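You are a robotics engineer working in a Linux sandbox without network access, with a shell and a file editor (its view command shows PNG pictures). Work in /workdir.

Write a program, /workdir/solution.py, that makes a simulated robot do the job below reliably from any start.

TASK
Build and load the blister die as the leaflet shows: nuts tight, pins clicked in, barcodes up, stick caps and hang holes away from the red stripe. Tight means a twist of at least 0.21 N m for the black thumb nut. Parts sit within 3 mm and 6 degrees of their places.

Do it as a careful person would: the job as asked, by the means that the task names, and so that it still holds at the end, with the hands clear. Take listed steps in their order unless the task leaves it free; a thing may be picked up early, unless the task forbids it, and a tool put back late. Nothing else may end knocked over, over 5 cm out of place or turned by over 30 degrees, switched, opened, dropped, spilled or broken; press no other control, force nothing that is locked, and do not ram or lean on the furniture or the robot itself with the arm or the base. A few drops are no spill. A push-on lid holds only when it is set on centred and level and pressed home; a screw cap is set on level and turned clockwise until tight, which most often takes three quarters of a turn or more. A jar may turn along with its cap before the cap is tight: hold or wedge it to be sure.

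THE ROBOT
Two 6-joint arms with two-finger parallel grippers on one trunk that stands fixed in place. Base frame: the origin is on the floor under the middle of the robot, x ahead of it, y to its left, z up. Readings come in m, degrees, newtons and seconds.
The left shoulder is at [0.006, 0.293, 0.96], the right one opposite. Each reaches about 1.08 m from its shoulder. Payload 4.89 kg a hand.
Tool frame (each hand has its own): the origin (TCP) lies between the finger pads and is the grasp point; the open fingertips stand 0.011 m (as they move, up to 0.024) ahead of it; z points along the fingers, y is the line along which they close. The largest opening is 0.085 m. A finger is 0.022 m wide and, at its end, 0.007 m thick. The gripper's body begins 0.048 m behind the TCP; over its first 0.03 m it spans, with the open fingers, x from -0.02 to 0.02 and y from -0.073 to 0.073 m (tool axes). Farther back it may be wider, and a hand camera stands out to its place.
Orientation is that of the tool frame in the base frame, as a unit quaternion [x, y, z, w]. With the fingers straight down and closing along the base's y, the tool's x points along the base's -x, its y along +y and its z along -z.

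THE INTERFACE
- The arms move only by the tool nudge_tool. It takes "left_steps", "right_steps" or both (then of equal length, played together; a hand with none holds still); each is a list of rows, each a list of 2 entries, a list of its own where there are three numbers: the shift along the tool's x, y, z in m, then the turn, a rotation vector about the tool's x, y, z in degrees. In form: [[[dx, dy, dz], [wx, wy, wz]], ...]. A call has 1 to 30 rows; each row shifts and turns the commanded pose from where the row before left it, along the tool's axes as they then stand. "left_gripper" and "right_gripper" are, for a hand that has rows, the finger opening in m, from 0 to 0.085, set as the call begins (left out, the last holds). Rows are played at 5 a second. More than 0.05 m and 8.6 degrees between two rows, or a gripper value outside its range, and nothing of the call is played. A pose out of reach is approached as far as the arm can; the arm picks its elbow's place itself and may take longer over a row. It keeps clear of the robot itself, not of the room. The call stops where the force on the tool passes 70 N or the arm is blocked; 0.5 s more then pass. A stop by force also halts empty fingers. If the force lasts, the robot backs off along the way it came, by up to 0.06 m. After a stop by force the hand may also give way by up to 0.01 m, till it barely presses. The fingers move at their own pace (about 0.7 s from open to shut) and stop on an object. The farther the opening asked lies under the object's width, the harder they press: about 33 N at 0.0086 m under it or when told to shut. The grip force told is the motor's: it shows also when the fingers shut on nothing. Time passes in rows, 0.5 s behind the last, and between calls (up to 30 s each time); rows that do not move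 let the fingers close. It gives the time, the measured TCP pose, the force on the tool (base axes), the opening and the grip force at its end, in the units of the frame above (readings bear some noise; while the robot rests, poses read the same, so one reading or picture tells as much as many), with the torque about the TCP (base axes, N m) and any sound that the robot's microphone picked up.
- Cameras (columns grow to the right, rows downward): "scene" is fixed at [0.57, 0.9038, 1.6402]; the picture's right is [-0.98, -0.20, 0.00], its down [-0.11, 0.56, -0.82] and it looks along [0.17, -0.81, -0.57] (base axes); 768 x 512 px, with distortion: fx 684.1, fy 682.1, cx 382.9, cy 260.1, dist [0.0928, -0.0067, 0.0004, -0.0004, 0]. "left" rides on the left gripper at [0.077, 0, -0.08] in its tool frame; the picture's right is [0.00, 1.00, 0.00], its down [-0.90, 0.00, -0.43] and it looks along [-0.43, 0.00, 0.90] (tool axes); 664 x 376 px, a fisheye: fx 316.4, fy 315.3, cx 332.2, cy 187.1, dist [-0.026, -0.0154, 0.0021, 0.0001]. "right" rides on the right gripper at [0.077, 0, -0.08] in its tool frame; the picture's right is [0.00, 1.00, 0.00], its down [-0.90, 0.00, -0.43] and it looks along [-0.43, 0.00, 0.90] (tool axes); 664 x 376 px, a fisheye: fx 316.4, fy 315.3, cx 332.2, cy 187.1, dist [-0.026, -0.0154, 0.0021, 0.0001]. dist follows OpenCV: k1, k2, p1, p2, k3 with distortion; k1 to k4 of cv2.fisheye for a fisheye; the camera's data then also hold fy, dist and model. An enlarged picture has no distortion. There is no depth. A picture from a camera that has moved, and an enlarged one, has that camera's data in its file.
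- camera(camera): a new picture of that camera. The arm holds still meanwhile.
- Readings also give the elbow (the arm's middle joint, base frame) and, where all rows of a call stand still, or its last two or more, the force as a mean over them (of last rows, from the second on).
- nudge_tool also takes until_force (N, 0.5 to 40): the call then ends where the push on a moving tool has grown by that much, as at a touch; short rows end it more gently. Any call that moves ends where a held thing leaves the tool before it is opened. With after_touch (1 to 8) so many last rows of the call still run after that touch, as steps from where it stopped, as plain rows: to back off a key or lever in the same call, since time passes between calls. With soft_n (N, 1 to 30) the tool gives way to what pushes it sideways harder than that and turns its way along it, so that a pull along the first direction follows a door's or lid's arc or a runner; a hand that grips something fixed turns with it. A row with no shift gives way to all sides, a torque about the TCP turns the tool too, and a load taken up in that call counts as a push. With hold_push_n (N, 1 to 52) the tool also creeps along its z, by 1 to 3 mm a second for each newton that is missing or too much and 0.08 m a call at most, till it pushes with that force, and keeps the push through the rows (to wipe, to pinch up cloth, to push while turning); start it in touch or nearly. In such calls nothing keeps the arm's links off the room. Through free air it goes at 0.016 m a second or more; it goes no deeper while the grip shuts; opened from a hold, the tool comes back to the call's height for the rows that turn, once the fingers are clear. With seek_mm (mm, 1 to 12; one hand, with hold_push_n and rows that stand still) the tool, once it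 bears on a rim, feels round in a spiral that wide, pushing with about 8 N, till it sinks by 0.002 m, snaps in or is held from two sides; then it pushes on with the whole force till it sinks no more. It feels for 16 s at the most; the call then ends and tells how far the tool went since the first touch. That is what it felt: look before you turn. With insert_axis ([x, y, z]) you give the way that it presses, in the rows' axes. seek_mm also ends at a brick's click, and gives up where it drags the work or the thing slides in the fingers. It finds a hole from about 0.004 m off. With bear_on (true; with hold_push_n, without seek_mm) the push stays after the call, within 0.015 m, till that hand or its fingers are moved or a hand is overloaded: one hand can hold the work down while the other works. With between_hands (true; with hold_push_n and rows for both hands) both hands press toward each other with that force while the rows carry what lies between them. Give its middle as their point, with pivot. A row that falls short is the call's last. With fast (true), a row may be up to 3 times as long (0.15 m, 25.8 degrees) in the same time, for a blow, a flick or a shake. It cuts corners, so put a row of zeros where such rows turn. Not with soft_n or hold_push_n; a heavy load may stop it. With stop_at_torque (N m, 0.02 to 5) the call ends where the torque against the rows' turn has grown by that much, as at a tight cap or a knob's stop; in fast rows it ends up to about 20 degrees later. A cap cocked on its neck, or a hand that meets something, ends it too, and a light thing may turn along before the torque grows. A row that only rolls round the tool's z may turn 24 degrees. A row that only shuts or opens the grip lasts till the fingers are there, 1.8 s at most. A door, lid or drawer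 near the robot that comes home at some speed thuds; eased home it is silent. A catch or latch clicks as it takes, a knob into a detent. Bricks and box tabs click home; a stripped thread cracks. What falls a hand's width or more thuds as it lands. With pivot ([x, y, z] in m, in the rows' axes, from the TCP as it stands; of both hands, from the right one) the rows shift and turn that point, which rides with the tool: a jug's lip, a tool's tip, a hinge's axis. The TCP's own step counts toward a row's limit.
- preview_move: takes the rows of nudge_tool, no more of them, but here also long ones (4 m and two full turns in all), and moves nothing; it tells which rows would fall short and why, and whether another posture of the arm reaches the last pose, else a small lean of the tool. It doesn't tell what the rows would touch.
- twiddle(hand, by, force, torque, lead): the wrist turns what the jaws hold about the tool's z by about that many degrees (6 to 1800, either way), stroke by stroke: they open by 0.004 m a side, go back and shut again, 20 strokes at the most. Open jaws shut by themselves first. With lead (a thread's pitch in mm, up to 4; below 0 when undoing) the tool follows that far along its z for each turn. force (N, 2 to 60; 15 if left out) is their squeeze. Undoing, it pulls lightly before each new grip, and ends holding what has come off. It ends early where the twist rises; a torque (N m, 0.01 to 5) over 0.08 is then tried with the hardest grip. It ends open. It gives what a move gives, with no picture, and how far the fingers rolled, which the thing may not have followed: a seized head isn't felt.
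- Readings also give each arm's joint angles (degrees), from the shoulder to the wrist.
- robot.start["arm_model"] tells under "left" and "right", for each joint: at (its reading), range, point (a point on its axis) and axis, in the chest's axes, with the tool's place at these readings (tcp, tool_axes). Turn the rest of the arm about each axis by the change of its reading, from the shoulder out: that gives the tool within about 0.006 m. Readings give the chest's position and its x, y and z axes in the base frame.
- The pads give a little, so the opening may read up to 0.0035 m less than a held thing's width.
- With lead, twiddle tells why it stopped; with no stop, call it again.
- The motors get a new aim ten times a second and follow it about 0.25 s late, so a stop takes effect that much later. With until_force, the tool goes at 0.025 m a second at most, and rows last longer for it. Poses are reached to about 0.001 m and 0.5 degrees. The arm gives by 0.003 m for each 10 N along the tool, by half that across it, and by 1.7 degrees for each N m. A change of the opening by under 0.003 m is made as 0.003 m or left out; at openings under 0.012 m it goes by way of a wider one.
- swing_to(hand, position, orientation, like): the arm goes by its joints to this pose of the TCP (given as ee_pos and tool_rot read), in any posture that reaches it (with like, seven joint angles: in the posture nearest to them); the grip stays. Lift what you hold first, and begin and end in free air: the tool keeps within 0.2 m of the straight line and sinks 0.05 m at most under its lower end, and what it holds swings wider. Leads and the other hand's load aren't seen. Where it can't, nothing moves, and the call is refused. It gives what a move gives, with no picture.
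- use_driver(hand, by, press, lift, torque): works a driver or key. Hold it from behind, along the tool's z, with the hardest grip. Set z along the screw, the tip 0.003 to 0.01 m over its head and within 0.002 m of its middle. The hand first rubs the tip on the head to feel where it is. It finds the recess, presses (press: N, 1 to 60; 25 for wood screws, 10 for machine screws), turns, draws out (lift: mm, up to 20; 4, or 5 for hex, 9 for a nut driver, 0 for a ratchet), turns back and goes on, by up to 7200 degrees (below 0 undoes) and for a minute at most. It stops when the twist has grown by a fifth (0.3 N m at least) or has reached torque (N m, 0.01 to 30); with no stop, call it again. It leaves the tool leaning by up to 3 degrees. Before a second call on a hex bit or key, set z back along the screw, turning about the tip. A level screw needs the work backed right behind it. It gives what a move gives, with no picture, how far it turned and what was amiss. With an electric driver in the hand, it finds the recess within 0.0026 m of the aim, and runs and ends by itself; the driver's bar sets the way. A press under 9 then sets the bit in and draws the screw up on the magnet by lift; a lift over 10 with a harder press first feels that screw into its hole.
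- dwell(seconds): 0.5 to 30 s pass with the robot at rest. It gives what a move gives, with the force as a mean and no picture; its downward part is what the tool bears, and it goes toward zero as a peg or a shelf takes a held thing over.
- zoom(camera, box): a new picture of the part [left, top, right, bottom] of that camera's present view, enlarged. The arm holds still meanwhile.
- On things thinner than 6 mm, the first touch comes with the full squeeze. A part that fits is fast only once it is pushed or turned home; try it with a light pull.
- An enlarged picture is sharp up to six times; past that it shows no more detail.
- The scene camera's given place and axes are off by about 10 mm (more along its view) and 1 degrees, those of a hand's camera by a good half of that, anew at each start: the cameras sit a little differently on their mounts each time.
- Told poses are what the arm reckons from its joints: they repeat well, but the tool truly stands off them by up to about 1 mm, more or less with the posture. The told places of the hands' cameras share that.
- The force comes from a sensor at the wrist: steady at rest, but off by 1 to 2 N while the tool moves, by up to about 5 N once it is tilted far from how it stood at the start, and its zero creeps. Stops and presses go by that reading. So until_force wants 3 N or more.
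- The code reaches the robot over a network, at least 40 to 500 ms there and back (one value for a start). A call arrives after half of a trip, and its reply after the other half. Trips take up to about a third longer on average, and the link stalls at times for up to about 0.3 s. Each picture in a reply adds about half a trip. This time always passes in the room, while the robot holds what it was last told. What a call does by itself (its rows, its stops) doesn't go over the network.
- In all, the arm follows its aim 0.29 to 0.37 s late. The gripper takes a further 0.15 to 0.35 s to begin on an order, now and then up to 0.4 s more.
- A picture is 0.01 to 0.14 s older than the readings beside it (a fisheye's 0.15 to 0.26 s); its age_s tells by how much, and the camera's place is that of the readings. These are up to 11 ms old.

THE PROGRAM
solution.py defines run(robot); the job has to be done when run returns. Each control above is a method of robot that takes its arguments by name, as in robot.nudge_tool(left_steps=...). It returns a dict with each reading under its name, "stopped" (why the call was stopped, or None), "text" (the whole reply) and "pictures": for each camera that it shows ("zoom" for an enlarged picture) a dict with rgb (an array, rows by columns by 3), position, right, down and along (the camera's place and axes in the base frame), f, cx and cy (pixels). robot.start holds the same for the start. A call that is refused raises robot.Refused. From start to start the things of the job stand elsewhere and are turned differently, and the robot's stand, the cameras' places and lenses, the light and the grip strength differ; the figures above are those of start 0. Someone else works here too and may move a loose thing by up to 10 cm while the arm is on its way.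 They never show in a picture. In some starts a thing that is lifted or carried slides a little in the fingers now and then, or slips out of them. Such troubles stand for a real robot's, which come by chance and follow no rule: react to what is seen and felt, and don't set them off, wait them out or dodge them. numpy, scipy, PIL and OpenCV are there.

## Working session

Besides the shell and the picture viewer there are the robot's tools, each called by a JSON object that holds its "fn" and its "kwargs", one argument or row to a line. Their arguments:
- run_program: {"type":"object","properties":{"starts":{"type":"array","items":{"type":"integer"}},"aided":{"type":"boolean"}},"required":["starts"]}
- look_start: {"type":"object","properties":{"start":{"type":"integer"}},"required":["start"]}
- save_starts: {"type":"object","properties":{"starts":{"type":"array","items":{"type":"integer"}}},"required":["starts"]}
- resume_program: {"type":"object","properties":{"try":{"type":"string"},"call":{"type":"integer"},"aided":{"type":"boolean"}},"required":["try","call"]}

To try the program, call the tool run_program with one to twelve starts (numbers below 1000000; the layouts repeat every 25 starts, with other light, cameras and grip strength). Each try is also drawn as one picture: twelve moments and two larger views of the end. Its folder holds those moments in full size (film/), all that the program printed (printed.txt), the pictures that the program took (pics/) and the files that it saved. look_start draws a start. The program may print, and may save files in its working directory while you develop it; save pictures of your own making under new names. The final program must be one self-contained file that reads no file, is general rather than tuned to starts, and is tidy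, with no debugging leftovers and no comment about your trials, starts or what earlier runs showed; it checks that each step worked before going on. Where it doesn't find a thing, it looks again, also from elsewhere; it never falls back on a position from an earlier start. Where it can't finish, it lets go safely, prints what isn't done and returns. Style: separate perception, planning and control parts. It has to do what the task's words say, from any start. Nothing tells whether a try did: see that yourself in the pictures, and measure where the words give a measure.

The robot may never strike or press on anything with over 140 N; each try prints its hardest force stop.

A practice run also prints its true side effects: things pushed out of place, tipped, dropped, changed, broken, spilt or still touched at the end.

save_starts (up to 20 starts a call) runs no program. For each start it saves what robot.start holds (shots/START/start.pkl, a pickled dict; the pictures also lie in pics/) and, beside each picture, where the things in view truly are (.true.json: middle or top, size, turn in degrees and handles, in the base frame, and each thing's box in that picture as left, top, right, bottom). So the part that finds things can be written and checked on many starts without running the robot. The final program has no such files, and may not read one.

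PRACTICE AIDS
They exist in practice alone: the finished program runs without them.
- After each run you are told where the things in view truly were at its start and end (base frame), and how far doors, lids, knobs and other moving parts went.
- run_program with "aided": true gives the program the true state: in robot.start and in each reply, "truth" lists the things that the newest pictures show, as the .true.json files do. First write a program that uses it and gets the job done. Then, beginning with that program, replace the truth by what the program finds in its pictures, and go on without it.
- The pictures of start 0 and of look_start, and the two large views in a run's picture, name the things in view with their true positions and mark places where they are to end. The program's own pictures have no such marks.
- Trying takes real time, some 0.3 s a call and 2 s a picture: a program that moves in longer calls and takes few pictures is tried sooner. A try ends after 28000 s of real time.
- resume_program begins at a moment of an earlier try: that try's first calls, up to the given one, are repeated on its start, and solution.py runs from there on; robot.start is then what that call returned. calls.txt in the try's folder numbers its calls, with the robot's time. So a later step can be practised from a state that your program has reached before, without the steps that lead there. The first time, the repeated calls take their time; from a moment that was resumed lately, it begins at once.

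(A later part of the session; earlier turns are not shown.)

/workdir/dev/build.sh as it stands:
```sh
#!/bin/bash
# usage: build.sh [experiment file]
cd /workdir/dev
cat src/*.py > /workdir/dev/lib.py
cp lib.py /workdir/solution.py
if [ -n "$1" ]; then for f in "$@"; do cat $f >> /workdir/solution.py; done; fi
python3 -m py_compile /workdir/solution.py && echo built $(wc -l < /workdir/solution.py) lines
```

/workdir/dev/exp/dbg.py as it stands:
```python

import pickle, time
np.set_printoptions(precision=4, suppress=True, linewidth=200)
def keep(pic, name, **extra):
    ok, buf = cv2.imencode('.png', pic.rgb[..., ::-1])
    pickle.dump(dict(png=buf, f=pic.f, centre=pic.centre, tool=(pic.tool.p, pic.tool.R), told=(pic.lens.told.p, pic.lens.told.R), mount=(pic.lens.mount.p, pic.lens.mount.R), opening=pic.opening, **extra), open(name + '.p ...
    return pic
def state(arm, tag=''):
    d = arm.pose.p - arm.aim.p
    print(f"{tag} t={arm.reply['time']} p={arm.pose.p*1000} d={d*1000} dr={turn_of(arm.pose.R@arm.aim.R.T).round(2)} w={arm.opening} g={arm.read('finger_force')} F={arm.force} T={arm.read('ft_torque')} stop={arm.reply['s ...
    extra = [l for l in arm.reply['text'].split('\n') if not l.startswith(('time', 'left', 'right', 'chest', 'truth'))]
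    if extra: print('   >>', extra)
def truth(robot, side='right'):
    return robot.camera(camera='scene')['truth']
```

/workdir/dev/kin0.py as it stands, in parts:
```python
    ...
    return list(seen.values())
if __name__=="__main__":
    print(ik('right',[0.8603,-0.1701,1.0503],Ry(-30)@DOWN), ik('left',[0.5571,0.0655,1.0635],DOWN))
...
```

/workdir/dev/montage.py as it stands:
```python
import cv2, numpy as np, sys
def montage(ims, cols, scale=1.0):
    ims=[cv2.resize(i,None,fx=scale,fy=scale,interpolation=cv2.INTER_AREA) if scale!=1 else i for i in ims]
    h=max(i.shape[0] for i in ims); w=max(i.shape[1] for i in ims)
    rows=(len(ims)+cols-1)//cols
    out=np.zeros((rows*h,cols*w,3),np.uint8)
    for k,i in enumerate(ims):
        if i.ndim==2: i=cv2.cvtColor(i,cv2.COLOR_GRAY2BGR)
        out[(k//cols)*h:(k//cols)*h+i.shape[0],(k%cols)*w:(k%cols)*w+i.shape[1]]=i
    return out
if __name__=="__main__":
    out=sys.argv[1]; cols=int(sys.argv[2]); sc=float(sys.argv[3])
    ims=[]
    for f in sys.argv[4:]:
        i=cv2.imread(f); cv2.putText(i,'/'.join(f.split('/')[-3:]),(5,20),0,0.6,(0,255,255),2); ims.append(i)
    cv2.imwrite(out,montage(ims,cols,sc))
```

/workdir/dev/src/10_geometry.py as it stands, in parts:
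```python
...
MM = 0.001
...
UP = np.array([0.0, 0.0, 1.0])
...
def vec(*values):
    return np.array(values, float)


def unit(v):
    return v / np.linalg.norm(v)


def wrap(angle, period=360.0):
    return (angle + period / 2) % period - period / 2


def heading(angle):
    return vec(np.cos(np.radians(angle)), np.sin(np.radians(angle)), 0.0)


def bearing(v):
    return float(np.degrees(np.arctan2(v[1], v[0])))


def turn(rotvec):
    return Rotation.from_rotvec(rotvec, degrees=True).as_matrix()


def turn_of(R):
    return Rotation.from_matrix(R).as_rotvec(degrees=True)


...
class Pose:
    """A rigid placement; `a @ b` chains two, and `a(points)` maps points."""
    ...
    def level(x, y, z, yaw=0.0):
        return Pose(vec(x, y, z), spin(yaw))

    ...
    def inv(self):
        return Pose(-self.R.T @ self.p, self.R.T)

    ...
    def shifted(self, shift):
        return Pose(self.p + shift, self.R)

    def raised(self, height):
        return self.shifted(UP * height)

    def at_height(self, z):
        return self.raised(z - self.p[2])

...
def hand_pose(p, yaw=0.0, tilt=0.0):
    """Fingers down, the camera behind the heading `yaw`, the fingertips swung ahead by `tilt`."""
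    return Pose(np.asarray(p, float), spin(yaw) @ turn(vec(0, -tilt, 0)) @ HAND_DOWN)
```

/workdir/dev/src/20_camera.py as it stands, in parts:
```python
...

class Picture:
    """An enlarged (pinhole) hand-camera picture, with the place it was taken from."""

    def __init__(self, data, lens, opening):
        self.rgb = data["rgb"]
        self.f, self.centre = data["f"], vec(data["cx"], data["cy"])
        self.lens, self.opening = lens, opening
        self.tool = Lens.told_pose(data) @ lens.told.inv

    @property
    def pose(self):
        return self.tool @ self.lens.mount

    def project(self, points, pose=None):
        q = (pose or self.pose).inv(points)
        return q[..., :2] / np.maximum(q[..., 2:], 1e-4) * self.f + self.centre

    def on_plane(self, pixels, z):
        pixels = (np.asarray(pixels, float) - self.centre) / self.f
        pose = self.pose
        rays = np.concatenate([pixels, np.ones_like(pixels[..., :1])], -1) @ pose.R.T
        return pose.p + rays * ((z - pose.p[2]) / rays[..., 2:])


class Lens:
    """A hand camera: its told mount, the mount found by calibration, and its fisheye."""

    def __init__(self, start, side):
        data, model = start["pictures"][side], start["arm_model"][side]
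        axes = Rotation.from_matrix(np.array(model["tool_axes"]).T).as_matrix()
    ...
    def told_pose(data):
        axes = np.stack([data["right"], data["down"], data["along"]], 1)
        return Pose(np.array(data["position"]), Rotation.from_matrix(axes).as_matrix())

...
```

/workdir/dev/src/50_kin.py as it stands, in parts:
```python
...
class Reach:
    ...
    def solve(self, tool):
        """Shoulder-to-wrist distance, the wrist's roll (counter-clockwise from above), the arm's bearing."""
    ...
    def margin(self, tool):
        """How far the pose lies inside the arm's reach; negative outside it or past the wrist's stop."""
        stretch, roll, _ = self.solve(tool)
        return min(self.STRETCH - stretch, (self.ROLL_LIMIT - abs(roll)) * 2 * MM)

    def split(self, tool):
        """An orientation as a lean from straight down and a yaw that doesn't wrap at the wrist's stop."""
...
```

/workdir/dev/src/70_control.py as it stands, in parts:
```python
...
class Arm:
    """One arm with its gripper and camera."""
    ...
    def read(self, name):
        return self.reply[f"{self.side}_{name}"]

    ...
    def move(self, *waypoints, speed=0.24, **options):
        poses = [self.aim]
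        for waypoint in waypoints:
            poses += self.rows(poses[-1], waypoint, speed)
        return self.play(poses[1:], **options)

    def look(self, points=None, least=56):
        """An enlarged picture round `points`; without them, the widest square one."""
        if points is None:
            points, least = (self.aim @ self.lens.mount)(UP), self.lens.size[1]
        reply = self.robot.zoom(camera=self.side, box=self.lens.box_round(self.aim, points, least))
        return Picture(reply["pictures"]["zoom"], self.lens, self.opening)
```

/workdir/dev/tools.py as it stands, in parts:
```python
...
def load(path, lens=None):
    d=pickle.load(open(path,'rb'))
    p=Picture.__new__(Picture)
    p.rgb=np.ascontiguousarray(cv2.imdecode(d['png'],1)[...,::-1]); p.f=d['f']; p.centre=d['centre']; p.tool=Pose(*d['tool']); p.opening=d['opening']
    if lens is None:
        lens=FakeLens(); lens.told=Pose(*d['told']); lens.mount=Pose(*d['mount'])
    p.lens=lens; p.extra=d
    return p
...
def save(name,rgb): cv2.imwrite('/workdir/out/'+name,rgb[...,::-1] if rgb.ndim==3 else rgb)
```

View /workdir/out/a.png

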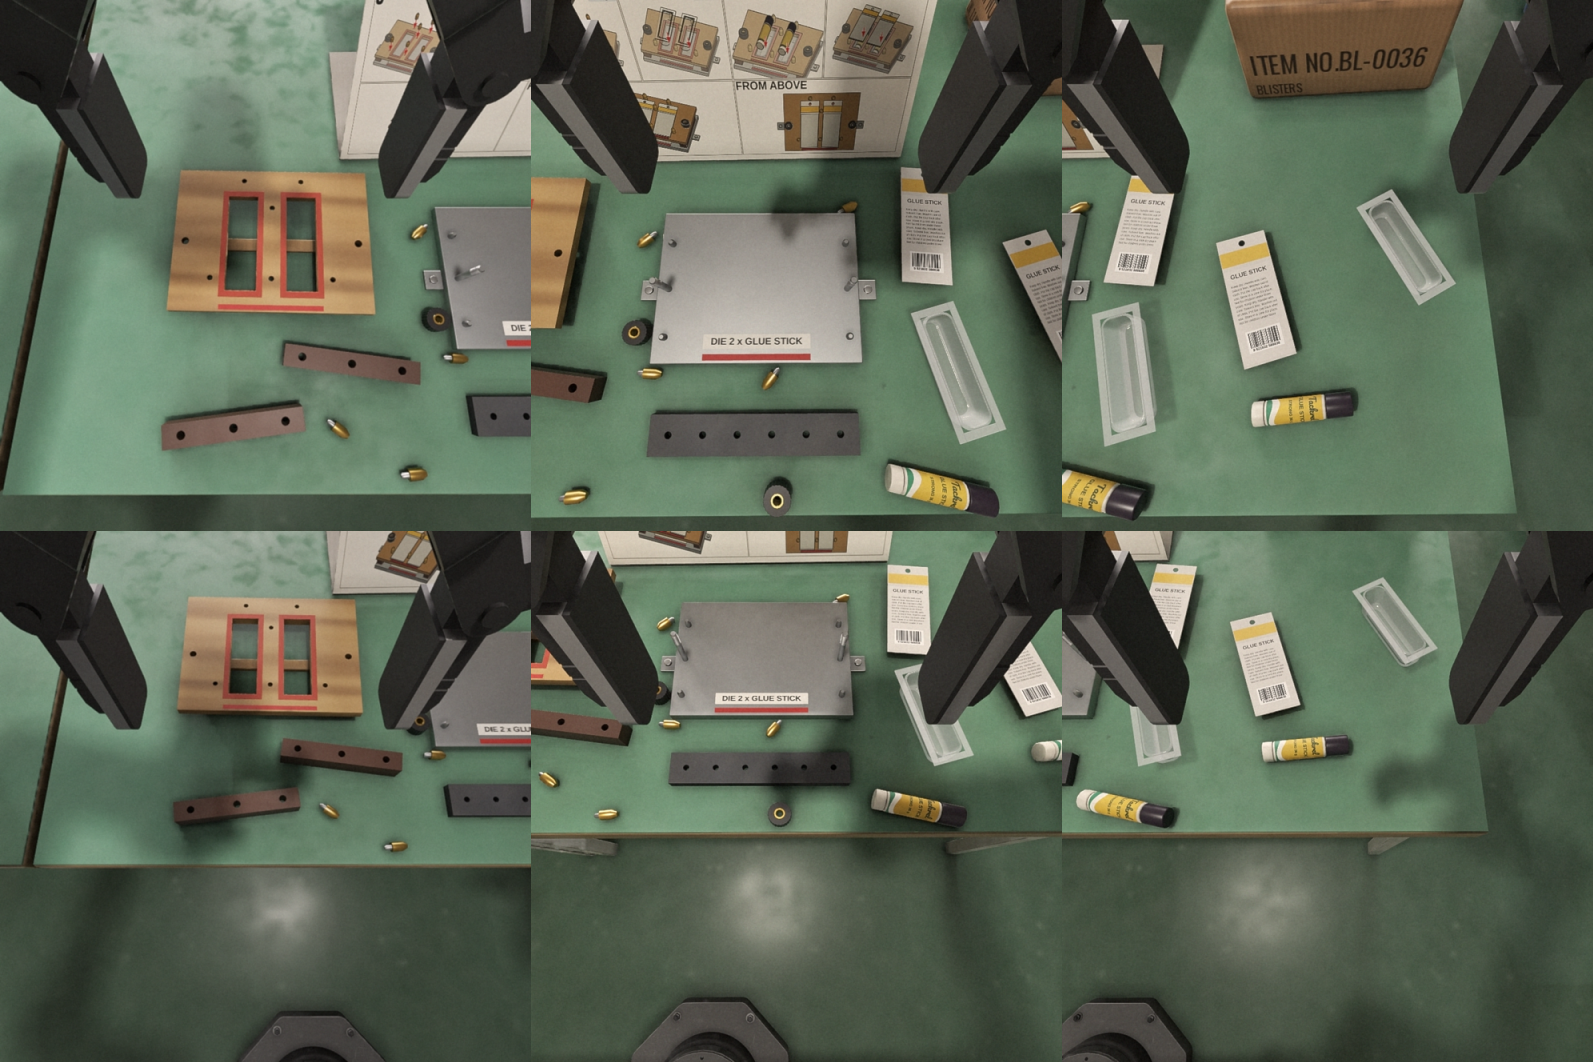

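```bash
cd /workdir/dev; cat > exp/calib0.py <<'EOF'
def stripe(pic, z, region):
    im=cv2.GaussianBlur(pic.rgb,(0,0),1).astype(float)+4
    m=((im[...,0]>1.75*im[...,1])&(im[...,0]>1.6*im[...,2])).astype(np.uint8)
    n,lab=cv2.connectedComponents(m); best=None
    for i in range(1,n):
        v,u=np.nonzero(lab==i)
        if len(u)<150: continue
        P=pic.on_plane(np.stack([u,v],1),z)[:,:2]; c=P.mean(0); w,V=np.linalg.eigh(np.cov(P.T)); size=np.sqrt(12*w)
        if size[0]<0.012 and 0.09<size[1]<0.15 and region[0]<c[1]<region[1]:
            best=(c,wrap(bearing(V[:,0]),180)); print('stripe',c,size,best[1])
    return best
def view(target,yaw,tilt,dist,lens):
    T=hand_pose([0,0,0],yaw,tilt); c=T@lens.mount
    return T.shifted(np.array(target)-c(UP*dist))
def run(robot):
    L, R = Arm(robot, 'left'), Arm(robot, 'right')
    L.move(hand_pose([0.82,0.14,1.04],0,-10), rest=1); p=keep(L.look(),'sl')
    c,yaw=stripe(p,0.77,(-0.02,0.4)); B=vec(*c,0.77)+0.07*heading(yaw)
    R.move(hand_pose([0.5,-0.5,1.05]))
    k=0
    for yw,t,d in [(0,0,0.33),(0,0,0.23),(80,0,0.23),(80,0,0.33),(140,0,0.3),(-80,0,0.23),(-80,0,0.33),(-160,0,0.3),(-160,-20,0.3)]:
        T=view(B,yw,t,d,L.lens)
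        if L.reach.margin(T)<0.003: print('skip',yw,t,d); continue
        L.move(T,rest=2); keep(L.look(),f'cl{k}',B=B,yaw=yaw); k+=1
    L.move(hand_pose([0.5,0.42,1.05]))
    R.move(hand_pose([0.82,-0.22,1.04],0,-10), rest=1); p=keep(R.look(),'sr')
    c,yaw=stripe(p,0.752,(-0.4,-0.05)); B=vec(*c,0.752)+0.02*heading(yaw); k=0
    for yw,t,d in [(0,0,0.35),(0,0,0.25),(0,-20,0.3),(90,0,0.25),(90,0,0.35),(160,0,0.3),(160,-30,0.3),(-90,0,0.25),(-90,0,0.35),(-90,20,0.3),(-150,0,0.3)]:
        T=view(B,yw,t,d,R.lens)
        if R.reach.margin(T)<0.003: print('skip',yw,t,d); continue
        R.move(T,rest=2); keep(R.look(),f'cr{k}',B=B,yaw=yaw); k+=1
    # fingertip reach by touch
    S=vec(*c,0.752)+0.08*heading(yaw)
    R.move(hand_pose(S+UP*0.1))
    for w in (0.085,0.058,0.03,0.012,0.0):
        R.move(hand_pose(S+UP*0.034),opening=w,rest=4,speed=0.1)
        R.move(hand_pose(S+UP*0.004),speed=0.005,until_force=4); state(R,'touch %g'%w)
        R.move(hand_pose(S+UP*0.034))
EOF
./build.sh exp/dbg.py exp/calib0.py
```

```text
built 338 lines
```

{"fn": "run_program", "kwargs": {
  "starts": [0,3]
}}

```text
start 0: the program ran to its end; ended at 102 s after 51 calls; force stops 0; side effects: none; picture: runs/008_start0/film.png
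truly, at the start (base frame, m): nest board middle [0.942, 0.108, 0.765], turned -98.0 degrees; riser bar middle [0.671, 0.084, 0.752], turned -11.0 degrees; trial blister middle [0.755, -0.412, 0.755], turned -88.0 degrees; trial glue stick middle [0.689, -0.732, 0.752], turned 140.0 degrees; trial card middle [0.982, -0.337, 0.758], turned -78.0 degrees; riser bar middle [0.777, 0.095, 0.752], turned -168.0 degrees; trial blister middle [0.72, -0.588, 0.755], turned 18.0 degrees; trial glue stick middle [0.907, -0.65, 0.752], turned 134.0 degrees; trial card middle [0.919, -0.485, 0.758], turned -62.0 degrees; guide pin middle [0.676, -0.031, 0.746], turned 145.0 degrees; guide pin middle [0.787, -0.331, 0.746], turned 34.0 degrees; guide pin middle [0.647, -0.344, 0.746], turned 108.0 degrees; guide pin middle [0.754, -0.106, 0.746], turned -105.0 degrees; guide pin middle [0.729, -0.065, 0.746], turned 152.0 degrees; guide pin middle [0.994, -0.184, 0.746], turned 170.0 degrees; black thumb nut middle [0.797, -0.015, 0.748], turned 172.0 degrees
truly, at the end (base frame, m): nest board middle [0.942, 0.108, 0.765], turned -98.0 degrees; riser bar middle [0.671, 0.084, 0.752], turned -11.0 degrees; trial blister middle [0.755, -0.412, 0.755], turned -88.0 degrees; trial glue stick middle [0.689, -0.732, 0.752], turned 140.0 degrees; trial card middle [0.982, -0.337, 0.758], turned -78.0 degrees; riser bar middle [0.777, 0.095, 0.752], turned -168.0 degrees; trial blister middle [0.72, -0.588, 0.755], turned 18.0 degrees; trial glue stick middle [0.907, -0.65, 0.752], turned 134.0 degrees; trial card middle [0.919, -0.485, 0.758], turned -62.0 degrees; guide pin middle [0.676, -0.031, 0.746], turned 145.0 degrees; guide pin middle [0.787, -0.331, 0.746], turned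 34.0 degrees; guide pin middle [0.647, -0.344, 0.746], turned 108.0 degrees; guide pin middle [0.754, -0.106, 0.746], turned -105.0 degrees; guide pin middle [0.729, -0.065, 0.746], turned 152.0 degrees; guide pin middle [0.994, -0.184, 0.746], turned 170.0 degrees; black thumb nut middle [0.797, -0.015, 0.748], turned 172.0 degrees
996188547
skip 80 0 0.23
skip 80 0 0.33
skip 140 0 0.3
skip -80 0 0.23
skip -80 0 0.33
skip -160 0 0.3
stripe [ 0.7811 -0.1984] [0.0054 0.1132] 0.04728376563119241
touch 0.085 t=72.5 p=[ 861.9 -198.4  762.6] d=[0. 0. 0.] dr=[0. 0. 0.] w=0.0853 g=0.2 F=[-0.6 -0.2  1.1] T=[0.03, -0.09, 0.02] stop=stopped in row 27 (right hand): the force on the tool changed by as much as was asked; the commanded pose now lies on the row's line, as far along as the tool got
   >> ["stopped in row 27 (right hand): the force on the tool changed by as much as was asked; the commanded pose now lies on the row's line, as far along as the tool got"]
touch 0.058 t=80.5 p=[ 860.9 -198.8  771.1] d=[0. 0. 0.] dr=[0. 0. 0.] w=0.0583 g=0.0 F=[-0.2  0.1  0.4] T=[-0.02, 0.0, 0.03] stop=stopped in row 19 (right hand): the force on the tool changed by as much as was asked; the commanded pose now lies on the row's line, as far along as the tool got
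   >> ["stopped in row 19 (right hand): the force on the tool changed by as much as was asked; the commanded pose now lies on the row's line, as far along as the tool got"]
touch 0.03 t=87.3 p=[ 860.8 -198.6  775.2] d=[0. 0. 0.] dr=[0. 0. 0.] w=0.0302 g=0.0 F=[-0.1  0.4  0.1] T=[-0.06, -0.01, 0.03] stop=stopped in row 13 (right hand): the force on the tool changed by as much as was asked; the commanded pose now lies on the row's line, as far along as the tool got
   >> ["stopped in row 13 (right hand): the force on the tool changed by as much as was asked; the commanded pose now lies on the row's line, as far along as the tool got"]
touch 0.012 t=94.3 p=[ 861.3 -197.8  776. ] d=[0. 0. 0.] dr=[0. 0. 0.] w=0.0122 g=0.1 F=[-0.4  0.2  0.1] T=[-0.03, -0.03, 0.01] stop=stopped in row 14 (right hand): the force on the tool changed by as much as was asked; the commanded pose now lies on the row's line, as far along as the tool got
   >> ["stopped in row 14 (right hand): the force on the tool changed by as much as was asked; the commanded pose now lies on the row's line, as far along as the tool got"]
touch 0 t=101.2 p=[ 861.3 -197.9  775.6] d=[0. 0. 0.] dr=[0. 0. 0.] w=0.0 g=24.0 F=[-0.3  0.5  0.6] T=[-0.07, -0.02, 0.01] stop=stopped in row 14 (right hand): the force on the tool changed by as much as was asked; the commanded pose now lies on the row's line, as far along as the tool got
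   >> ["stopped in row 14 (right hand): the force on the tool changed by as much as was asked; the commanded pose now lies on the row's line, as far along as the tool got"]

start 3: the program ran to its end; ended at 123 s after 57 calls; force stops 0; side effects: none; picture: runs/008_start3/film.png
truly, at the start (base frame, m): nest board middle [0.901, 0.131, 0.765], turned -91.0 degrees; riser bar middle [0.691, 0.172, 0.752], turned 7.0 degrees; trial blister middle [0.766, -0.411, 0.755], turned -74.0 degrees; trial glue stick middle [0.649, -0.388, 0.752], turned 167.0 degrees; trial card middle [0.934, -0.402, 0.758], turned -95.0 degrees; riser bar middle [0.755, 0.044, 0.752], turned -8.0 degrees; trial blister middle [0.903, -0.714, 0.755], turned 119.0 degrees; trial glue stick middle [0.725, -0.598, 0.752], turned -174.0 degrees; trial card middle [0.845, -0.541, 0.758], turned -73.0 degrees; guide pin middle [0.643, -0.018, 0.746], turned -84.0 degrees; guide pin middle [0.761, -0.082, 0.746], turned 177.0 degrees; guide pin middle [0.96, -0.31, 0.746], turned -56.0 degrees; guide pin middle [0.687, 0.06, 0.746], turned -126.0 degrees; guide pin middle [0.919, -0.061, 0.746], turned 131.0 degrees; guide pin middle [0.755, -0.216, 0.746], turned 141.0 degrees; black thumb nut middle [0.805, -0.064, 0.748], turned -174.0 degrees
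truly, at the end (base frame, m): nest board middle [0.901, 0.131, 0.765], turned -91.0 degrees; riser bar middle [0.691, 0.172, 0.752], turned 7.0 degrees; trial blister middle [0.766, -0.411, 0.755], turned -74.0 degrees; trial glue stick middle [0.649, -0.388, 0.752], turned 167.0 degrees; trial card middle [0.934, -0.402, 0.758], turned -95.0 degrees; riser bar middle [0.755, 0.044, 0.752], turned -8.0 degrees; trial blister middle [0.903, -0.714, 0.755], turned 119.0 degrees; trial glue stick middle [0.725, -0.598, 0.752], turned -174.0 degrees; trial card middle [0.845, -0.541, 0.758], turned -73.0 degrees; guide pin middle [0.643, -0.018, 0.746], turned -84.0 degrees; guide pin middle [0.761, -0.082, 0.746], turned 177.0 degrees; guide pin middle [0.96, -0.31, 0.746], turned -56.0 degrees; guide pin middle [0.687, 0.06, 0.746], turned -126.0 degrees; guide pin middle [0.919, -0.061, 0.746], turned 131.0 degrees; guide pin middle [0.755, -0.216, 0.746], turned 141.0 degrees; black thumb nut middle [0.805, -0.064, 0.748], turned -174.0 degrees
tripe [0.8177 0.1342] [0.0051 0.1209] -1.1988618904639452
skip 80 0 0.33
skip 140 0 0.3
skip -160 0 0.3
stripe [ 0.7771 -0.1947] [0.0054 0.1223] 0.12985203098295983
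touch 0.085 t=91.5 p=[ 857.9 -194.7  763.1] d=[0. 0. 0.] dr=[0. 0. 0.] w=0.0852 g=0.1 F=[-0.3 -0.5  0.5] T=[0.1, -0.05, 0.0] stop=stopped in row 27 (right hand): the force on the tool changed by as much as was asked; the commanded pose now lies on the row's line, as far along as the tool got
   >> ["stopped in row 27 (right hand): the force on the tool changed by as much as was asked; the commanded pose now lies on the row's line, as far along as the tool got"]
touch 0.058 t=100.0 p=[ 856.8 -194.9  771.4] d=[0. 0. 0.] dr=[0. 0. 0.] w=0.0583 g=0.2 F=[-0.3 -0.3  0.6] T=[0.04, -0.05, 0.01] stop=stopped in row 19 (right hand): the force on the tool changed by as much as was asked; the commanded pose now lies on the row's line, as far along as the tool got
   >> ["stopped in row 19 (right hand): the force on the tool changed by as much as was asked; the commanded pose now lies on the row's line, as far along as the tool got"]
touch 0.03 t=107.3 p=[ 857.1 -194.2  775.9] d=[0. 0. 0.] dr=[0. 0. 0.] w=0.0304 g=0.2 F=[-1.1 -0.1  0.7] T=[0.03, -0.14, 0.01] stop=stopped in row 12 (right hand): the force on the tool changed by as much as was asked; the commanded pose now lies on the row's line, as far along as the tool got
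   >> ["stopped in row 12 (right hand): the force on the tool changed by as much as was asked; the commanded pose now lies on the row's line, as far along as the tool got"]
touch 0.012 t=114.4 p=[ 856.5 -194.6  776.6] d=[0. 0. 0.] dr=[0. 0. 0.] w=0.0124 g=0.1 F=[-0.5 -0.7  0.3] T=[0.09, -0.07, 0.01] stop=stopped in row 12 (right hand): the force on the tool changed by as much as was asked; the commanded pose now lies on the row's line, as far along as the tool got
   >> ["stopped in row 12 (right hand): the force on the tool changed by as much as was asked; the commanded pose now lies on the row's line, as far along as the tool got"]
touch 0 t=121.8 p=[ 857.5 -194.3  776.3] d=[0. 0. 0.] dr=[0. 0. 0.] w=0.0 g=28.2 F=[-0.3 -0.2  0.7] T=[0.04, -0.02, 0.01] stop=stopped in row 13 (right hand): the force on the tool changed by as much as was asked; the commanded pose now lies on the row's line, as far along as the tool got
   >> ["stopped in row 13 (right hand): the force on the tool changed by as much as was asked; the commanded pose now lies on the row's line, as far along as the tool got"]
```

```bash
cd /workdir/dev; cat > src/30_fit.py <<'EOF'

# ----------------------------------------------------------------------------
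# Perception: fitting a part's edges to pictures
# ----------------------------------------------------------------------------

@dataclass
class Edges:
    """Points on edges, each with its edge's direction and the way out of the side where `cue` is high."""
    cue: str
    points: np.ndarray
    along: np.ndarray
    outward: np.ndarray


def line_edges(cue, a, b, outward, step=2 * MM, trim=1 * MM):
    length = np.linalg.norm(b - a)
    places = np.linspace(trim, length - trim, max(3, int(length / step)))[:, None]
    along = np.tile(unit(b - a), (len(places), 1))
    return Edges(cue, a + places * along, along, np.tile(outward, (len(places), 1)))


def rectangle_edges(cue, middle, size, step=2 * MM, inward=False):
    """A level rectangle with the cue high inside it, or outside if `inward`."""
    x, y = vec(size[0] / 2, 0, 0), vec(0, size[1] / 2, 0)
    return [line_edges(cue, middle + out - side, middle + out + side, unit(out) * (-1 if inward else 1),
                       min(step, np.linalg.norm(side) / 4))
            for out, side in ((x, y), (-x, y), (y, x), (-y, x))]


def circle_edges(cue, middle, radius, count=24, inward=False):
    angles = np.arange(count) * 2 * np.pi / count
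    out = np.stack([np.cos(angles), np.sin(angles), 0 * angles], 1)
    return Edges(cue, middle + radius * out, np.cross(UP, out), -out if inward else out)


@dataclass
class Matches:
    """Model points with the picture lines on which their edges were found."""
    picture: Picture
    points: np.ndarray
    normals: np.ndarray
    offsets: np.ndarray
    found: np.ndarray

    def misses(self, pose, camera=None):
        """How far, in pixels, the model at `pose` lies from the edges found."""
        pixels = self.picture.project(pose(self.points[self.found]), camera)
        return (pixels * self.normals[self.found]).sum(1) - self.offsets[self.found]


def match_edges(picture, pose, edges, search):
    """Looks across each edge, `search` metres either way, for the steepest fall of its cue."""
    depth = picture.pose.inv(pose.p)[2]
    reach = int(np.clip(search * picture.f / max(depth, 0.05), 3, 80)) + 2
    steps = np.arange(-reach, reach + 1, dtype=float)
    rows = []
    for edge in edges:
        pixels = picture.project(pose(edge.points))
        along = picture.project(pose(edge.points + 1e-4 * edge.along)) - pixels
        along /= np.maximum(np.linalg.norm(along, axis=1, keepdims=True), 1e-9)
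        normals = along[:, ::-1] * vec(1, -1)
        out = picture.project(pose(edge.points + 1e-4 * edge.outward)) - pixels
        normals *= np.where((normals * out).sum(1) < 0, -1, 1)[:, None]
        seen = picture.shows(pixels)
        if not seen.any():
            continue
        pixels, normals, along = pixels[seen], normals[seen], along[seen]
        track = pixels[:, None] + steps[None, :, None] * normals[:, None]
        image, least = picture.cue(edge.cue), CUES[edge.cue][1]
        profile = sum(sample(image, track + side * along[:, None]) for side in (-1.5, 0, 1.5)) / 3
        fall = (profile[:, :-2] - profile[:, 2:]) * picture.shows(track[:, 1:-1])
        best = np.argmax((fall * (1 - 0.5 * (steps[1:-1] / reach) ** 2))[:, 1:-1], 1) + 1
        before, peak, after = (fall[np.arange(len(best)), best + k] for k in (-1, 0, 1))
        shift = np.clip(0.5 * (before - after) / np.minimum(before - 2 * peak + after, -1e-9), -1, 1)
        offsets = (pixels * normals).sum(1) + steps[best + 1] + shift
        rows.append((edge.points[seen], normals, offsets, peak > least / max(1.0, picture.f / 1200)))
    if not rows:
        return Matches(picture, np.zeros((0, 3)), np.zeros((0, 2)), np.zeros(0), np.zeros(0, bool))
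    return Matches(picture, *(np.concatenate(column) for column in zip(*rows)))


def robust_solve(misses, count, scale, prior=None):
    """Gauss-Newton on `misses(x)` that gives little weight to those beyond `scale`."""
    x, step = np.zeros(count), 0.01
    prior = np.diag(1e-3 + (np.zeros(count) if prior is None else np.asarray(prior)))
    base = misses(x)
    slopes = np.stack([(misses(step * e) - base) / step for e in np.eye(count)], 1)
    for width in scale * vec(3, 2, 1.5, 1, 1, 1):
        now = base + slopes @ x
        weighted = slopes / (1 + (now / width) ** 2)[:, None] ** 2
        x = x - np.linalg.solve(weighted.T @ slopes + prior, weighted.T @ now + prior @ x)
    return x


LEVEL = np.eye(6)[[0, 1, 5]]
LEVEL_ANY_HEIGHT = np.eye(6)[[0, 1, 2, 5]]
SHIFT_LEVEL = np.eye(6)[[0, 1]]
ANY_WAY = np.eye(6)


def nudged(pose, change):
    """The pose after a shift (mm) and a turn (degrees) in its own axes."""
    return pose @ Pose(change[:3] * MM, turn(change[3:]))


def fit_edges(pictures, pose, outline, freedom=LEVEL, search=6 * MM, tolerance=0.6 * MM):
    """Moves `pose` within `freedom` till `outline(eye)` lies on the pictures' edges.

    Returns the pose and the share of the visible outline that was found there."""
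    share = 0.0
    for width in np.geomspace(search, 1.0 * MM, 5):
        matches = [match_edges(p, pose, outline(pose.inv(p.pose.p)), width) for p in pictures]
        scales = [m.picture.pose.inv(pose.p)[2] / m.picture.f / MM for m in matches]
        if sum(m.found.sum() for m in matches) < 4 * len(freedom):
            return pose, 0.0

        def misses(x, start=pose):
            moved = nudged(start, x @ freedom)
            return np.concatenate([m.misses(moved) * s for m, s in zip(matches, scales)])

        x = robust_solve(misses, len(freedom), 0.45 * width / MM, np.full(len(freedom), 0.02))
        share = (np.abs(misses(x)) < max(tolerance / MM, max(scales))).sum() / sum(len(m.found) for m in matches)
        pose = nudged(pose, x @ freedom)
    return pose, share


def calibrate(lens, pictures, pose, outline):
    """Finds the camera's true mount from pictures of one level part; returns the part's pose and the misfit."""
    misfit = np.inf
    matches, places = [], []
    for picture in pictures:
        place, share = fit_edges([picture], pose, outline, LEVEL, 16 * MM)
        place, share = fit_edges([picture], place, outline, LEVEL_ANY_HEIGHT, 5 * MM)
        if share > 0.6:
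            matches.append(match_edges(picture, place, outline(place.inv(picture.pose.p)), 1.5 * MM))
    if len(matches) < 4:
        return pose, misfit
    for scale in (30.0, 4.0, 1.0, 0.7):
        def misses(x):
            mount, place = nudged(lens.mount, x[:6]), nudged(pose, x[6:] @ LEVEL)
            return np.concatenate([m.misses(place, m.picture.tool @ mount) for m in matches])

        x = robust_solve(misses, 9, scale)
        misfit = float(np.percentile(np.abs(misses(x)), 80))
        lens.mount, pose = nudged(lens.mount, x[:6]), nudged(pose, x[6:] @ LEVEL)
    return pose, misfit

EOF
python3 - <<'EOF'
import re
p='/workdir/dev/src/20_camera.py'
s=open(p).read()
s=s.replace('''class Picture:
''','''def contrast(a, b):
    return (a - b) / (a + b + 16.0)


# Each cue: how it is got from red, green and blue, and the least fall over two pixels that counts as an edge.
CUES = {
    "red": (lambda r, g, b: contrast(r, g), 0.02),
    "yellow": (lambda r, g, b: contrast((r + g) / 2, b), 0.03),
    "light": (lambda r, g, b: np.log(r + g + b + 40.0), 0.04),
    "white": (lambda r, g, b: np.log(np.minimum(r, b) + 14.0), 0.04),
}


def sample(image, pixels):
    pixels = pixels.astype(np.float32)
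    return cv2.remap(image, pixels[..., 0], pixels[..., 1], cv2.INTER_LINEAR, borderMode=cv2.BORDER_REPLICATE)


class Picture:
''',1)
s=s.replace('''        self.tool = Lens.told_pose(data) @ lens.told.inv
''','''        self.tool = Lens.told_pose(data) @ lens.told.inv
        self.cache = {}

    def cue(self, name):
        if name not in self.cache:
            smooth = cv2.GaussianBlur(self.rgb.astype(np.float32), (0, 0), max(0.7, self.f / 1400))
            self.cache[name] = CUES[name][0](*cv2.split(smooth))
        return self.cache[name]

    def shows(self, pixels):
        """Whether these pixels lie in the picture and aren't hidden by the hand."""
        if "clear" not in self.cache:
            clear = np.zeros(self.rgb.shape[:2], np.uint8)
            clear[2:-2, 2:-2] = 1
            for low, high in hand_boxes(self.opening, margin=1.5 * MM)[:HAND_BOXES_IN_VIEW]:
                corners = self.project(box_corners(low, high), self.lens.mount)
                cv2.fillConvexPoly(clear, cv2.convexHull(np.clip(corners, -3e4, 3e4).astype(np.int32)), 0)
            self.cache["clear"] = clear
        clear = self.cache["clear"]
        u, v = np.moveaxis(np.clip(np.rint(pixels), 0, vec(*clear.shape[::-1]) - 1).astype(int), -1, 0)
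        return clear[v, u] > 0
''',1)
open(p,'w').write(s)
p='/workdir/dev/src/10_geometry.py'
s=open(p).read()
s+='''
def box_corners(low, high):
    return np.array([[x, y, z] for x in (low[0], high[0]) for y in (low[1], high[1]) for z in (low[2], high[2])])


def fingertip(opening):
    """How far the fingertips stand ahead of the tool centre point; they swing on links."""
    return -0.0329 + np.sqrt(0.0572 ** 2 - (opening / 2 - 0.0053) ** 2)


HAND_BOXES_IN_VIEW = 8


def hand_boxes(opening, margin=0.0):
    """The hand as boxes (low and high corner) in the tool frame: fingers first, then body, camera and wrist."""
    inner, tip = opening / 2, fingertip(opening)
    finger = [((-0.011, inner, tip - 0.038), (0.011, inner + 0.0075, tip)),
              ((-0.0075, inner + 0.007, tip - 0.040), (0.0075, inner + 0.0135, tip - 0.006)),
              ((-0.0135, max(0.0, inner - 0.003), tip - 0.058), (0.0135, inner + 0.029, tip - 0.040)),
              ((-0.0195, 0.0, -0.095), (0.0195, min(0.073, 0.055 + 0.45 * inner), tip - 0.058))]
    boxes = [(vec(*low), vec(*high)) for low, high in finger]
    boxes += [(vec(low[0], -high[1], low[2]), vec(high[0], -low[1], high[2])) for low, high in finger]
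    boxes += [(vec(-0.038, -0.040, -0.30), vec(0.038, 0.040, -0.085)),
              (vec(0.038, -0.020, -0.125), vec(0.103, 0.020, -0.072)),
              (vec(-0.060, -0.018, -0.125), vec(-0.038, 0.018, -0.078))]
    return [(low - margin, high + margin) for low, high in boxes]

'''
open(p,'w').write(s)
p='/workdir/dev/tools.py'
s=open(p).read()
s=s.replace("p.lens=lens;","p.lens=lens; p.cache={};")
s+='''
def draw(pic,pose,outline,im=None,mask=True):
    im=pic.rgb.copy() if im is None else im
    for e in outline(pose.inv(pic.pose.p)):
        uv=pic.project(pose(e.points))
        for (u,v),s in zip(uv,pic.shows(uv)):
            cv2.circle(im,(int(u*16),int(v*16)),12,(0,255,255) if s else (255,0,255),-1,cv2.LINE_AA,4)
    return im
def ortho_at(pic,pose,x0,x1,y0,y1,z,res):
    xs=np.arange(x1,x0,-res); ys=np.arange(y1,y0,-res)
    X,Y=np.meshgrid(xs,ys,indexing='ij')
    uv=pic.project(pose(np.stack([X,Y,np.full_like(X,z)],-1))).astype(np.float32)
    return cv2.remap(pic.rgb,uv[...,0],uv[...,1],cv2.INTER_CUBIC)
def group(pattern):
    fs=sorted(glob.glob(pattern),key=lambda f:[int(x) for x in re.findall(r'\\d+',f)]); ps=[load(fs[0])]
    return ps+[load(f,ps[0].lens) for f in fs[1:]]
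'''
open(p,'w').write(s)
EOF
./build.sh; python3 - <<'EOF'
from tools import *
for s in (0,3):
    ps=group(f'/workdir/runs/008_start{s}/cr*.pk')
    B,yaw=ps[0].extra['B'],ps[0].extra['yaw']
    for L,W in ((0.12,0.006),(0.118,0.006),(0.116,0.007)):
        ps[0].lens.mount=ps[0].lens.told
        out=lambda eye: rectangle_edges('red',vec(0,0,0),(W,L))
        pose=Pose.level(*(B-0.02*heading(yaw)),yaw)
        pose,mis=calibrate(ps[0].lens,ps,pose,out)
        d=ps[0].lens.told.inv@ps[0].lens.mount
        print(s,L,W,pose.p,pose.yaw,mis,d.p*1000,turn_of(d.R))
        if L==0.12:
          for p in ps:
            q,sh=fit_edges([p],pose,out,LEVEL,3*MM); print('   ',(q.p-pose.p)*1000,round(q.yaw-pose.yaw,3),round(sh,2))
save('a.png',montage([draw(p,pose,out) for p in ps[:6]],3,0.8))
EOF
```

```text
built 498 lines
0 0.12 0.006 [ 0.7782 -0.1992  0.752 ] 0.43267142224979804 0.3742589292367029 [ -5.4008  -1.5486 -12.7976] [-0.1635  0.636  -0.2522]
    [-0.0287 -0.1069  0.    ] 0.011 1.0
    [-0.1116 -0.3563  0.    ] 0.041 1.0
    [ 0.1275 -0.1942  0.    ] -0.027 1.0
    [-0.1251  0.0093  0.    ] -0.032 1.0
    [0.0462 0.383  0.    ] -0.032 1.0
    [-0.1032  0.1465  0.    ] 0.053 1.0
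    [-0.0304  0.2145  0.    ] -0.051 1.0
    [-0.2879 -0.023   0.    ] -0.039 1.0
    [-0.0259  0.0843  0.    ] -0.038 1.0
    [0.1399 0.1441 0.    ] -0.102 1.0
    [ 0.2886 -0.1248  0.    ] 0.086 1.0
0 0.118 0.006 [ 0.7786 -0.1992  0.752 ] 0.30659958636305173 0.3201341460721096 [-5.1146 -1.6677 -7.8642] [-0.1909  0.6002 -0.1378]
0 0.116 0.007 [ 0.7789 -0.1992  0.752 ] 0.21187332736260514 0.7536828831333992 [-4.4324 -1.4787 -4.0874] [-0.1697  0.5082 -0.1194]
3 0.12 0.006 [ 0.7778 -0.1998  0.752 ] -0.24890255239333528 0.4125664939011813 [-1.5864  1.1907 12.2782] [ 0.5679 -0.3983  0.3951]
    [0.1599 0.067  0.    ] 0.006 1.0
    [0.1873 0.0917 0.    ] 0.011 1.0
    [-0.154  -0.0197  0.    ] -0.052 1.0
    [-0.0612  0.1251  0.    ] 0.028 1.0
    [-0.0017  0.3519  0.    ] 0.038 1.0
    [-0.0676  0.0439  0.    ] -0.038 1.0
    [ 0.1657 -0.2198  0.    ] -0.093 1.0
    [-0.1639 -0.0516  0.    ] 0.027 1.0
    [-0.066  -0.1112  0.    ] 0.017 1.0
    [-0.1205 -0.6676  0.    ] 0.208 0.99
    [0.1065 0.1006 0.    ] 0.042 1.0
3 0.118 0.006 [ 0.7781 -0.1997  0.752 ] -0.19453346993297033 0.35359145879349396 [-1.4783  0.7535 16.7017] [ 0.4851 -0.4114  0.3401]
3 0.116 0.007 [ 0.7784 -0.1999  0.752 ] 0.5201670074547554 0.8155725161851707 [-2.0605  0.9798 19.9405] [ 0.5307 -0.2793 -0.3576]
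```

View /workdir/out/a.png

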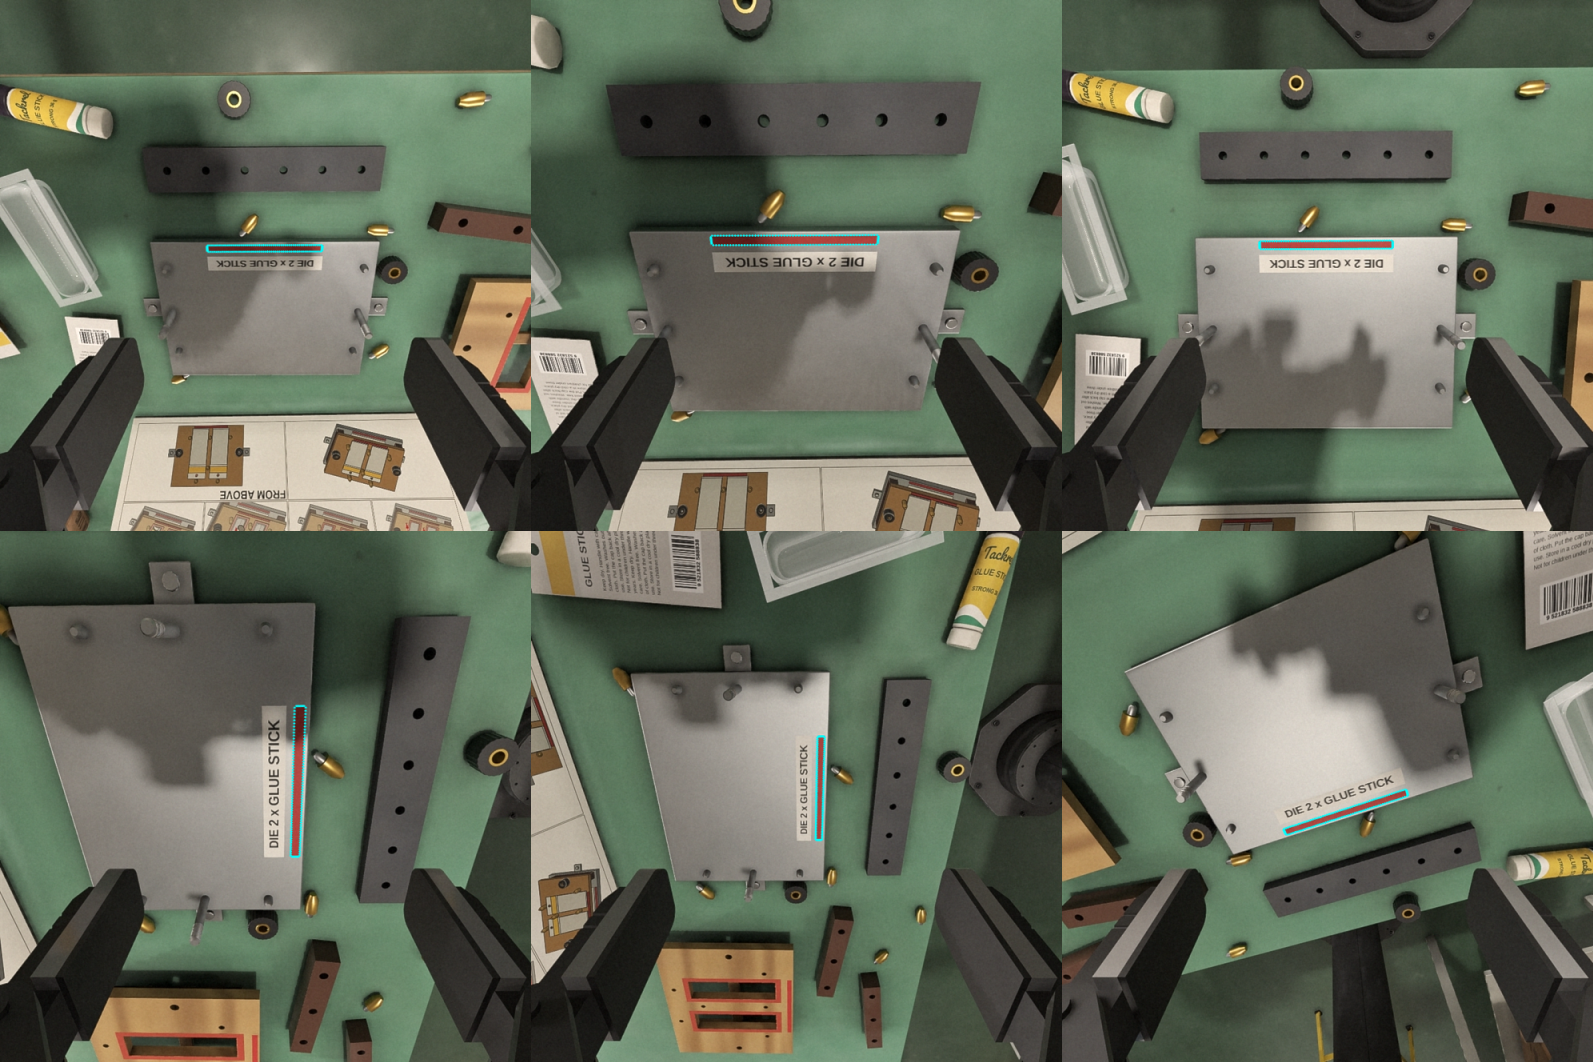

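```bash
cd /workdir/dev; python3 - <<'EOF'
from tools import *
res={}
for s in (0,3):
    ps=group(f'/workdir/runs/008_start{s}/cr*.pk')
    B,yaw=ps[0].extra['B'],ps[0].extra['yaw']
    out=lambda eye: rectangle_edges('red',vec(0,0,0),(0.006,0.12))
    pose=Pose.level(*(B-0.02*heading(yaw)),yaw)
    pose,mis=calibrate(ps[0].lens,ps,pose,out)
    ms=[match_edges(p,pose,out(0),1.5*MM) for p in ps]
    lens=ps[0].lens
    for free in ([],[9,10],[9,10,11],[9,10,12],[9,10,11,12]):
        idx=list(range(9))+free
        def f(y):
            x=np.zeros(13); x[idx]=y
            mount=nudged(lens.mount,x[:6]); pl=nudged(pose,x[6:9]@LEVEL).raised(x[11]*MM); r=[]
            for m in ms:
                P=m.points[m.found]*vec(1+x[10]/6,1+x[9]/120,1)
                uv=m.picture.project(pl(P),m.picture.tool@mount); uv=(uv-m.picture.centre)*(1+x[12]/100)+m.picture.centre
                r.append((uv*m.normals[m.found]).sum(1)-m.offsets[m.found])
            return np.concatenate(r)
        r=least_squares(f,np.zeros(len(idx)),loss='soft_l1',f_scale=0.5)
        x=np.zeros(13); x[idx]=r.x
        d=lens.told.inv@nudged(lens.mount,x[:6])
        print(s,free,'rms %.3f'%np.sqrt(np.mean(r.fun**2)),d.p*1000,turn_of(d.R),'dL,dW,dz,df%',x[9:])
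EOF
```

```text
0 [] rms 0.318 [ -5.2149  -1.4028 -12.7717] [-0.1365  0.6036 -0.0337] dL,dW,dz,df% [0. 0. 0. 0.]
0 [9, 10] rms 0.219 [-4.8675 -1.5994 -5.9495] [-0.1794  0.5618  0.1035] dL,dW,dz,df% [-2.9018  0.1977  0.      0.    ]
0 [9, 10, 11] rms 0.210 [-4.8547 -1.786  -5.3985] [-0.1948  0.5617  0.1645] dL,dW,dz,df% [-3.0024  0.1931 -0.3414  0.    ]
0 [9, 10, 12] rms 0.215 [-4.9839 -1.664  -6.1432] [-0.1807  0.5752  0.2075] dL,dW,dz,df% [-0.1641  0.3424  0.     -2.2429]
0 [9, 10, 11, 12] rms 0.210 [-4.9126 -1.7959 -5.5522] [-0.1939  0.5681  0.2077] dL,dW,dz,df% [-1.6615  0.2638 -0.299  -1.1053]
3 [] rms 0.336 [-1.4885  0.7987 12.4169] [ 0.4921 -0.4126  0.3269] dL,dW,dz,df% [0. 0. 0. 0.]
3 [9, 10] rms 0.222 [-1.4183  0.4313 16.0175] [ 0.4209 -0.419   0.2746] dL,dW,dz,df% [-1.7327  0.2809  0.      0.    ]
3 [9, 10, 11] rms 0.176 [-1.3934  0.732  15.8879] [ 0.4417 -0.4265  0.2859] dL,dW,dz,df% [-1.9268  0.2724  0.6606  0.    ]
3 [9, 10, 12] rms 0.222 [-1.4203  0.4336 15.9533] [ 0.4233 -0.4215  0.2895] dL,dW,dz,df% [-1.2649  0.306   0.     -0.377 ]
3 [9, 10, 11, 12] rms 0.173 [-1.4011  0.7722 15.5203] [ 0.4557 -0.4387  0.3624] dL,dW,dz,df% [ 0.2701  0.3906  0.7094 -1.7438]
```

```bash
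cd /workdir/dev; cat > geo1.py <<'EOF'
from tools import *
def cal(pattern,z,off,L=0.118):
    ps=group(pattern)
    B,yaw=ps[0].extra['B'],ps[0].extra['yaw']
    out=lambda eye: rectangle_edges('red',vec(-0.084,0,0),(0.006,L))
    pose=Pose.level(*(B+(0.084-off)*heading(yaw)),yaw).at_height(z)
    pose,mis=calibrate(ps[0].lens,ps,pose,out)
    d=ps[0].lens.told.inv@ps[0].lens.mount
    print(pose.p,pose.yaw,mis,d.p*1000,turn_of(d.R))
    return ps,pose
def grid(im,x1,y1,res,step=0.02):
    im=im.copy()
    for k in range(-20,21):
        r=int(round((x1-k*step)/res)); c=int(round((y1-k*step)/res))
        if 0<=r<im.shape[0]: im[r,::4]=(0,255,255); cv2.putText(im,str(int(k*step*1000)),(2,r-2),0,0.4,(255,255,0))
        if 0<=c<im.shape[1]: im[::4,c]=(0,255,255); cv2.putText(im,str(int(k*step*1000)),(c+2,12),0,0.4,(255,255,0))
    return im
if __name__=='__main__':
    ps,pose=cal('/workdir/runs/008_start3/cr*.pk',0.7526,0.02)
    a=np.mean([ortho_at(ps[i],pose,-0.28,0.11,-0.15,0.15,0,0.0004) for i in (2,6)],0).astype(np.uint8)
    pl,posel=cal('/workdir/runs/008_start3/cl*.pk',0.770,0.07,0.12)
    b=np.mean([ortho_at(pl[i],posel,-0.11,0.11,-0.15,0.15,0,0.0004) for i in (1,len(pl)-1)],0).astype(np.uint8)
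    save('a.png',montage([grid(a,0.11,0.15,0.0004),grid(b,0.11,0.15,0.0004)],2))
EOF
python3 geo1.py
```

```text
[ 0.8621 -0.2001  0.7526] -0.2550400819345076 0.2972919100042873 [-1.4829  0.921  16.208 ] [ 0.4815 -0.4126  0.395 ]
[0.9001 0.1313 0.77  ] -0.6197357938591495 0.4210222027724342 [-0.4995 -0.9462 -0.6726] [ 0.0855 -0.04   -0.5624]
```

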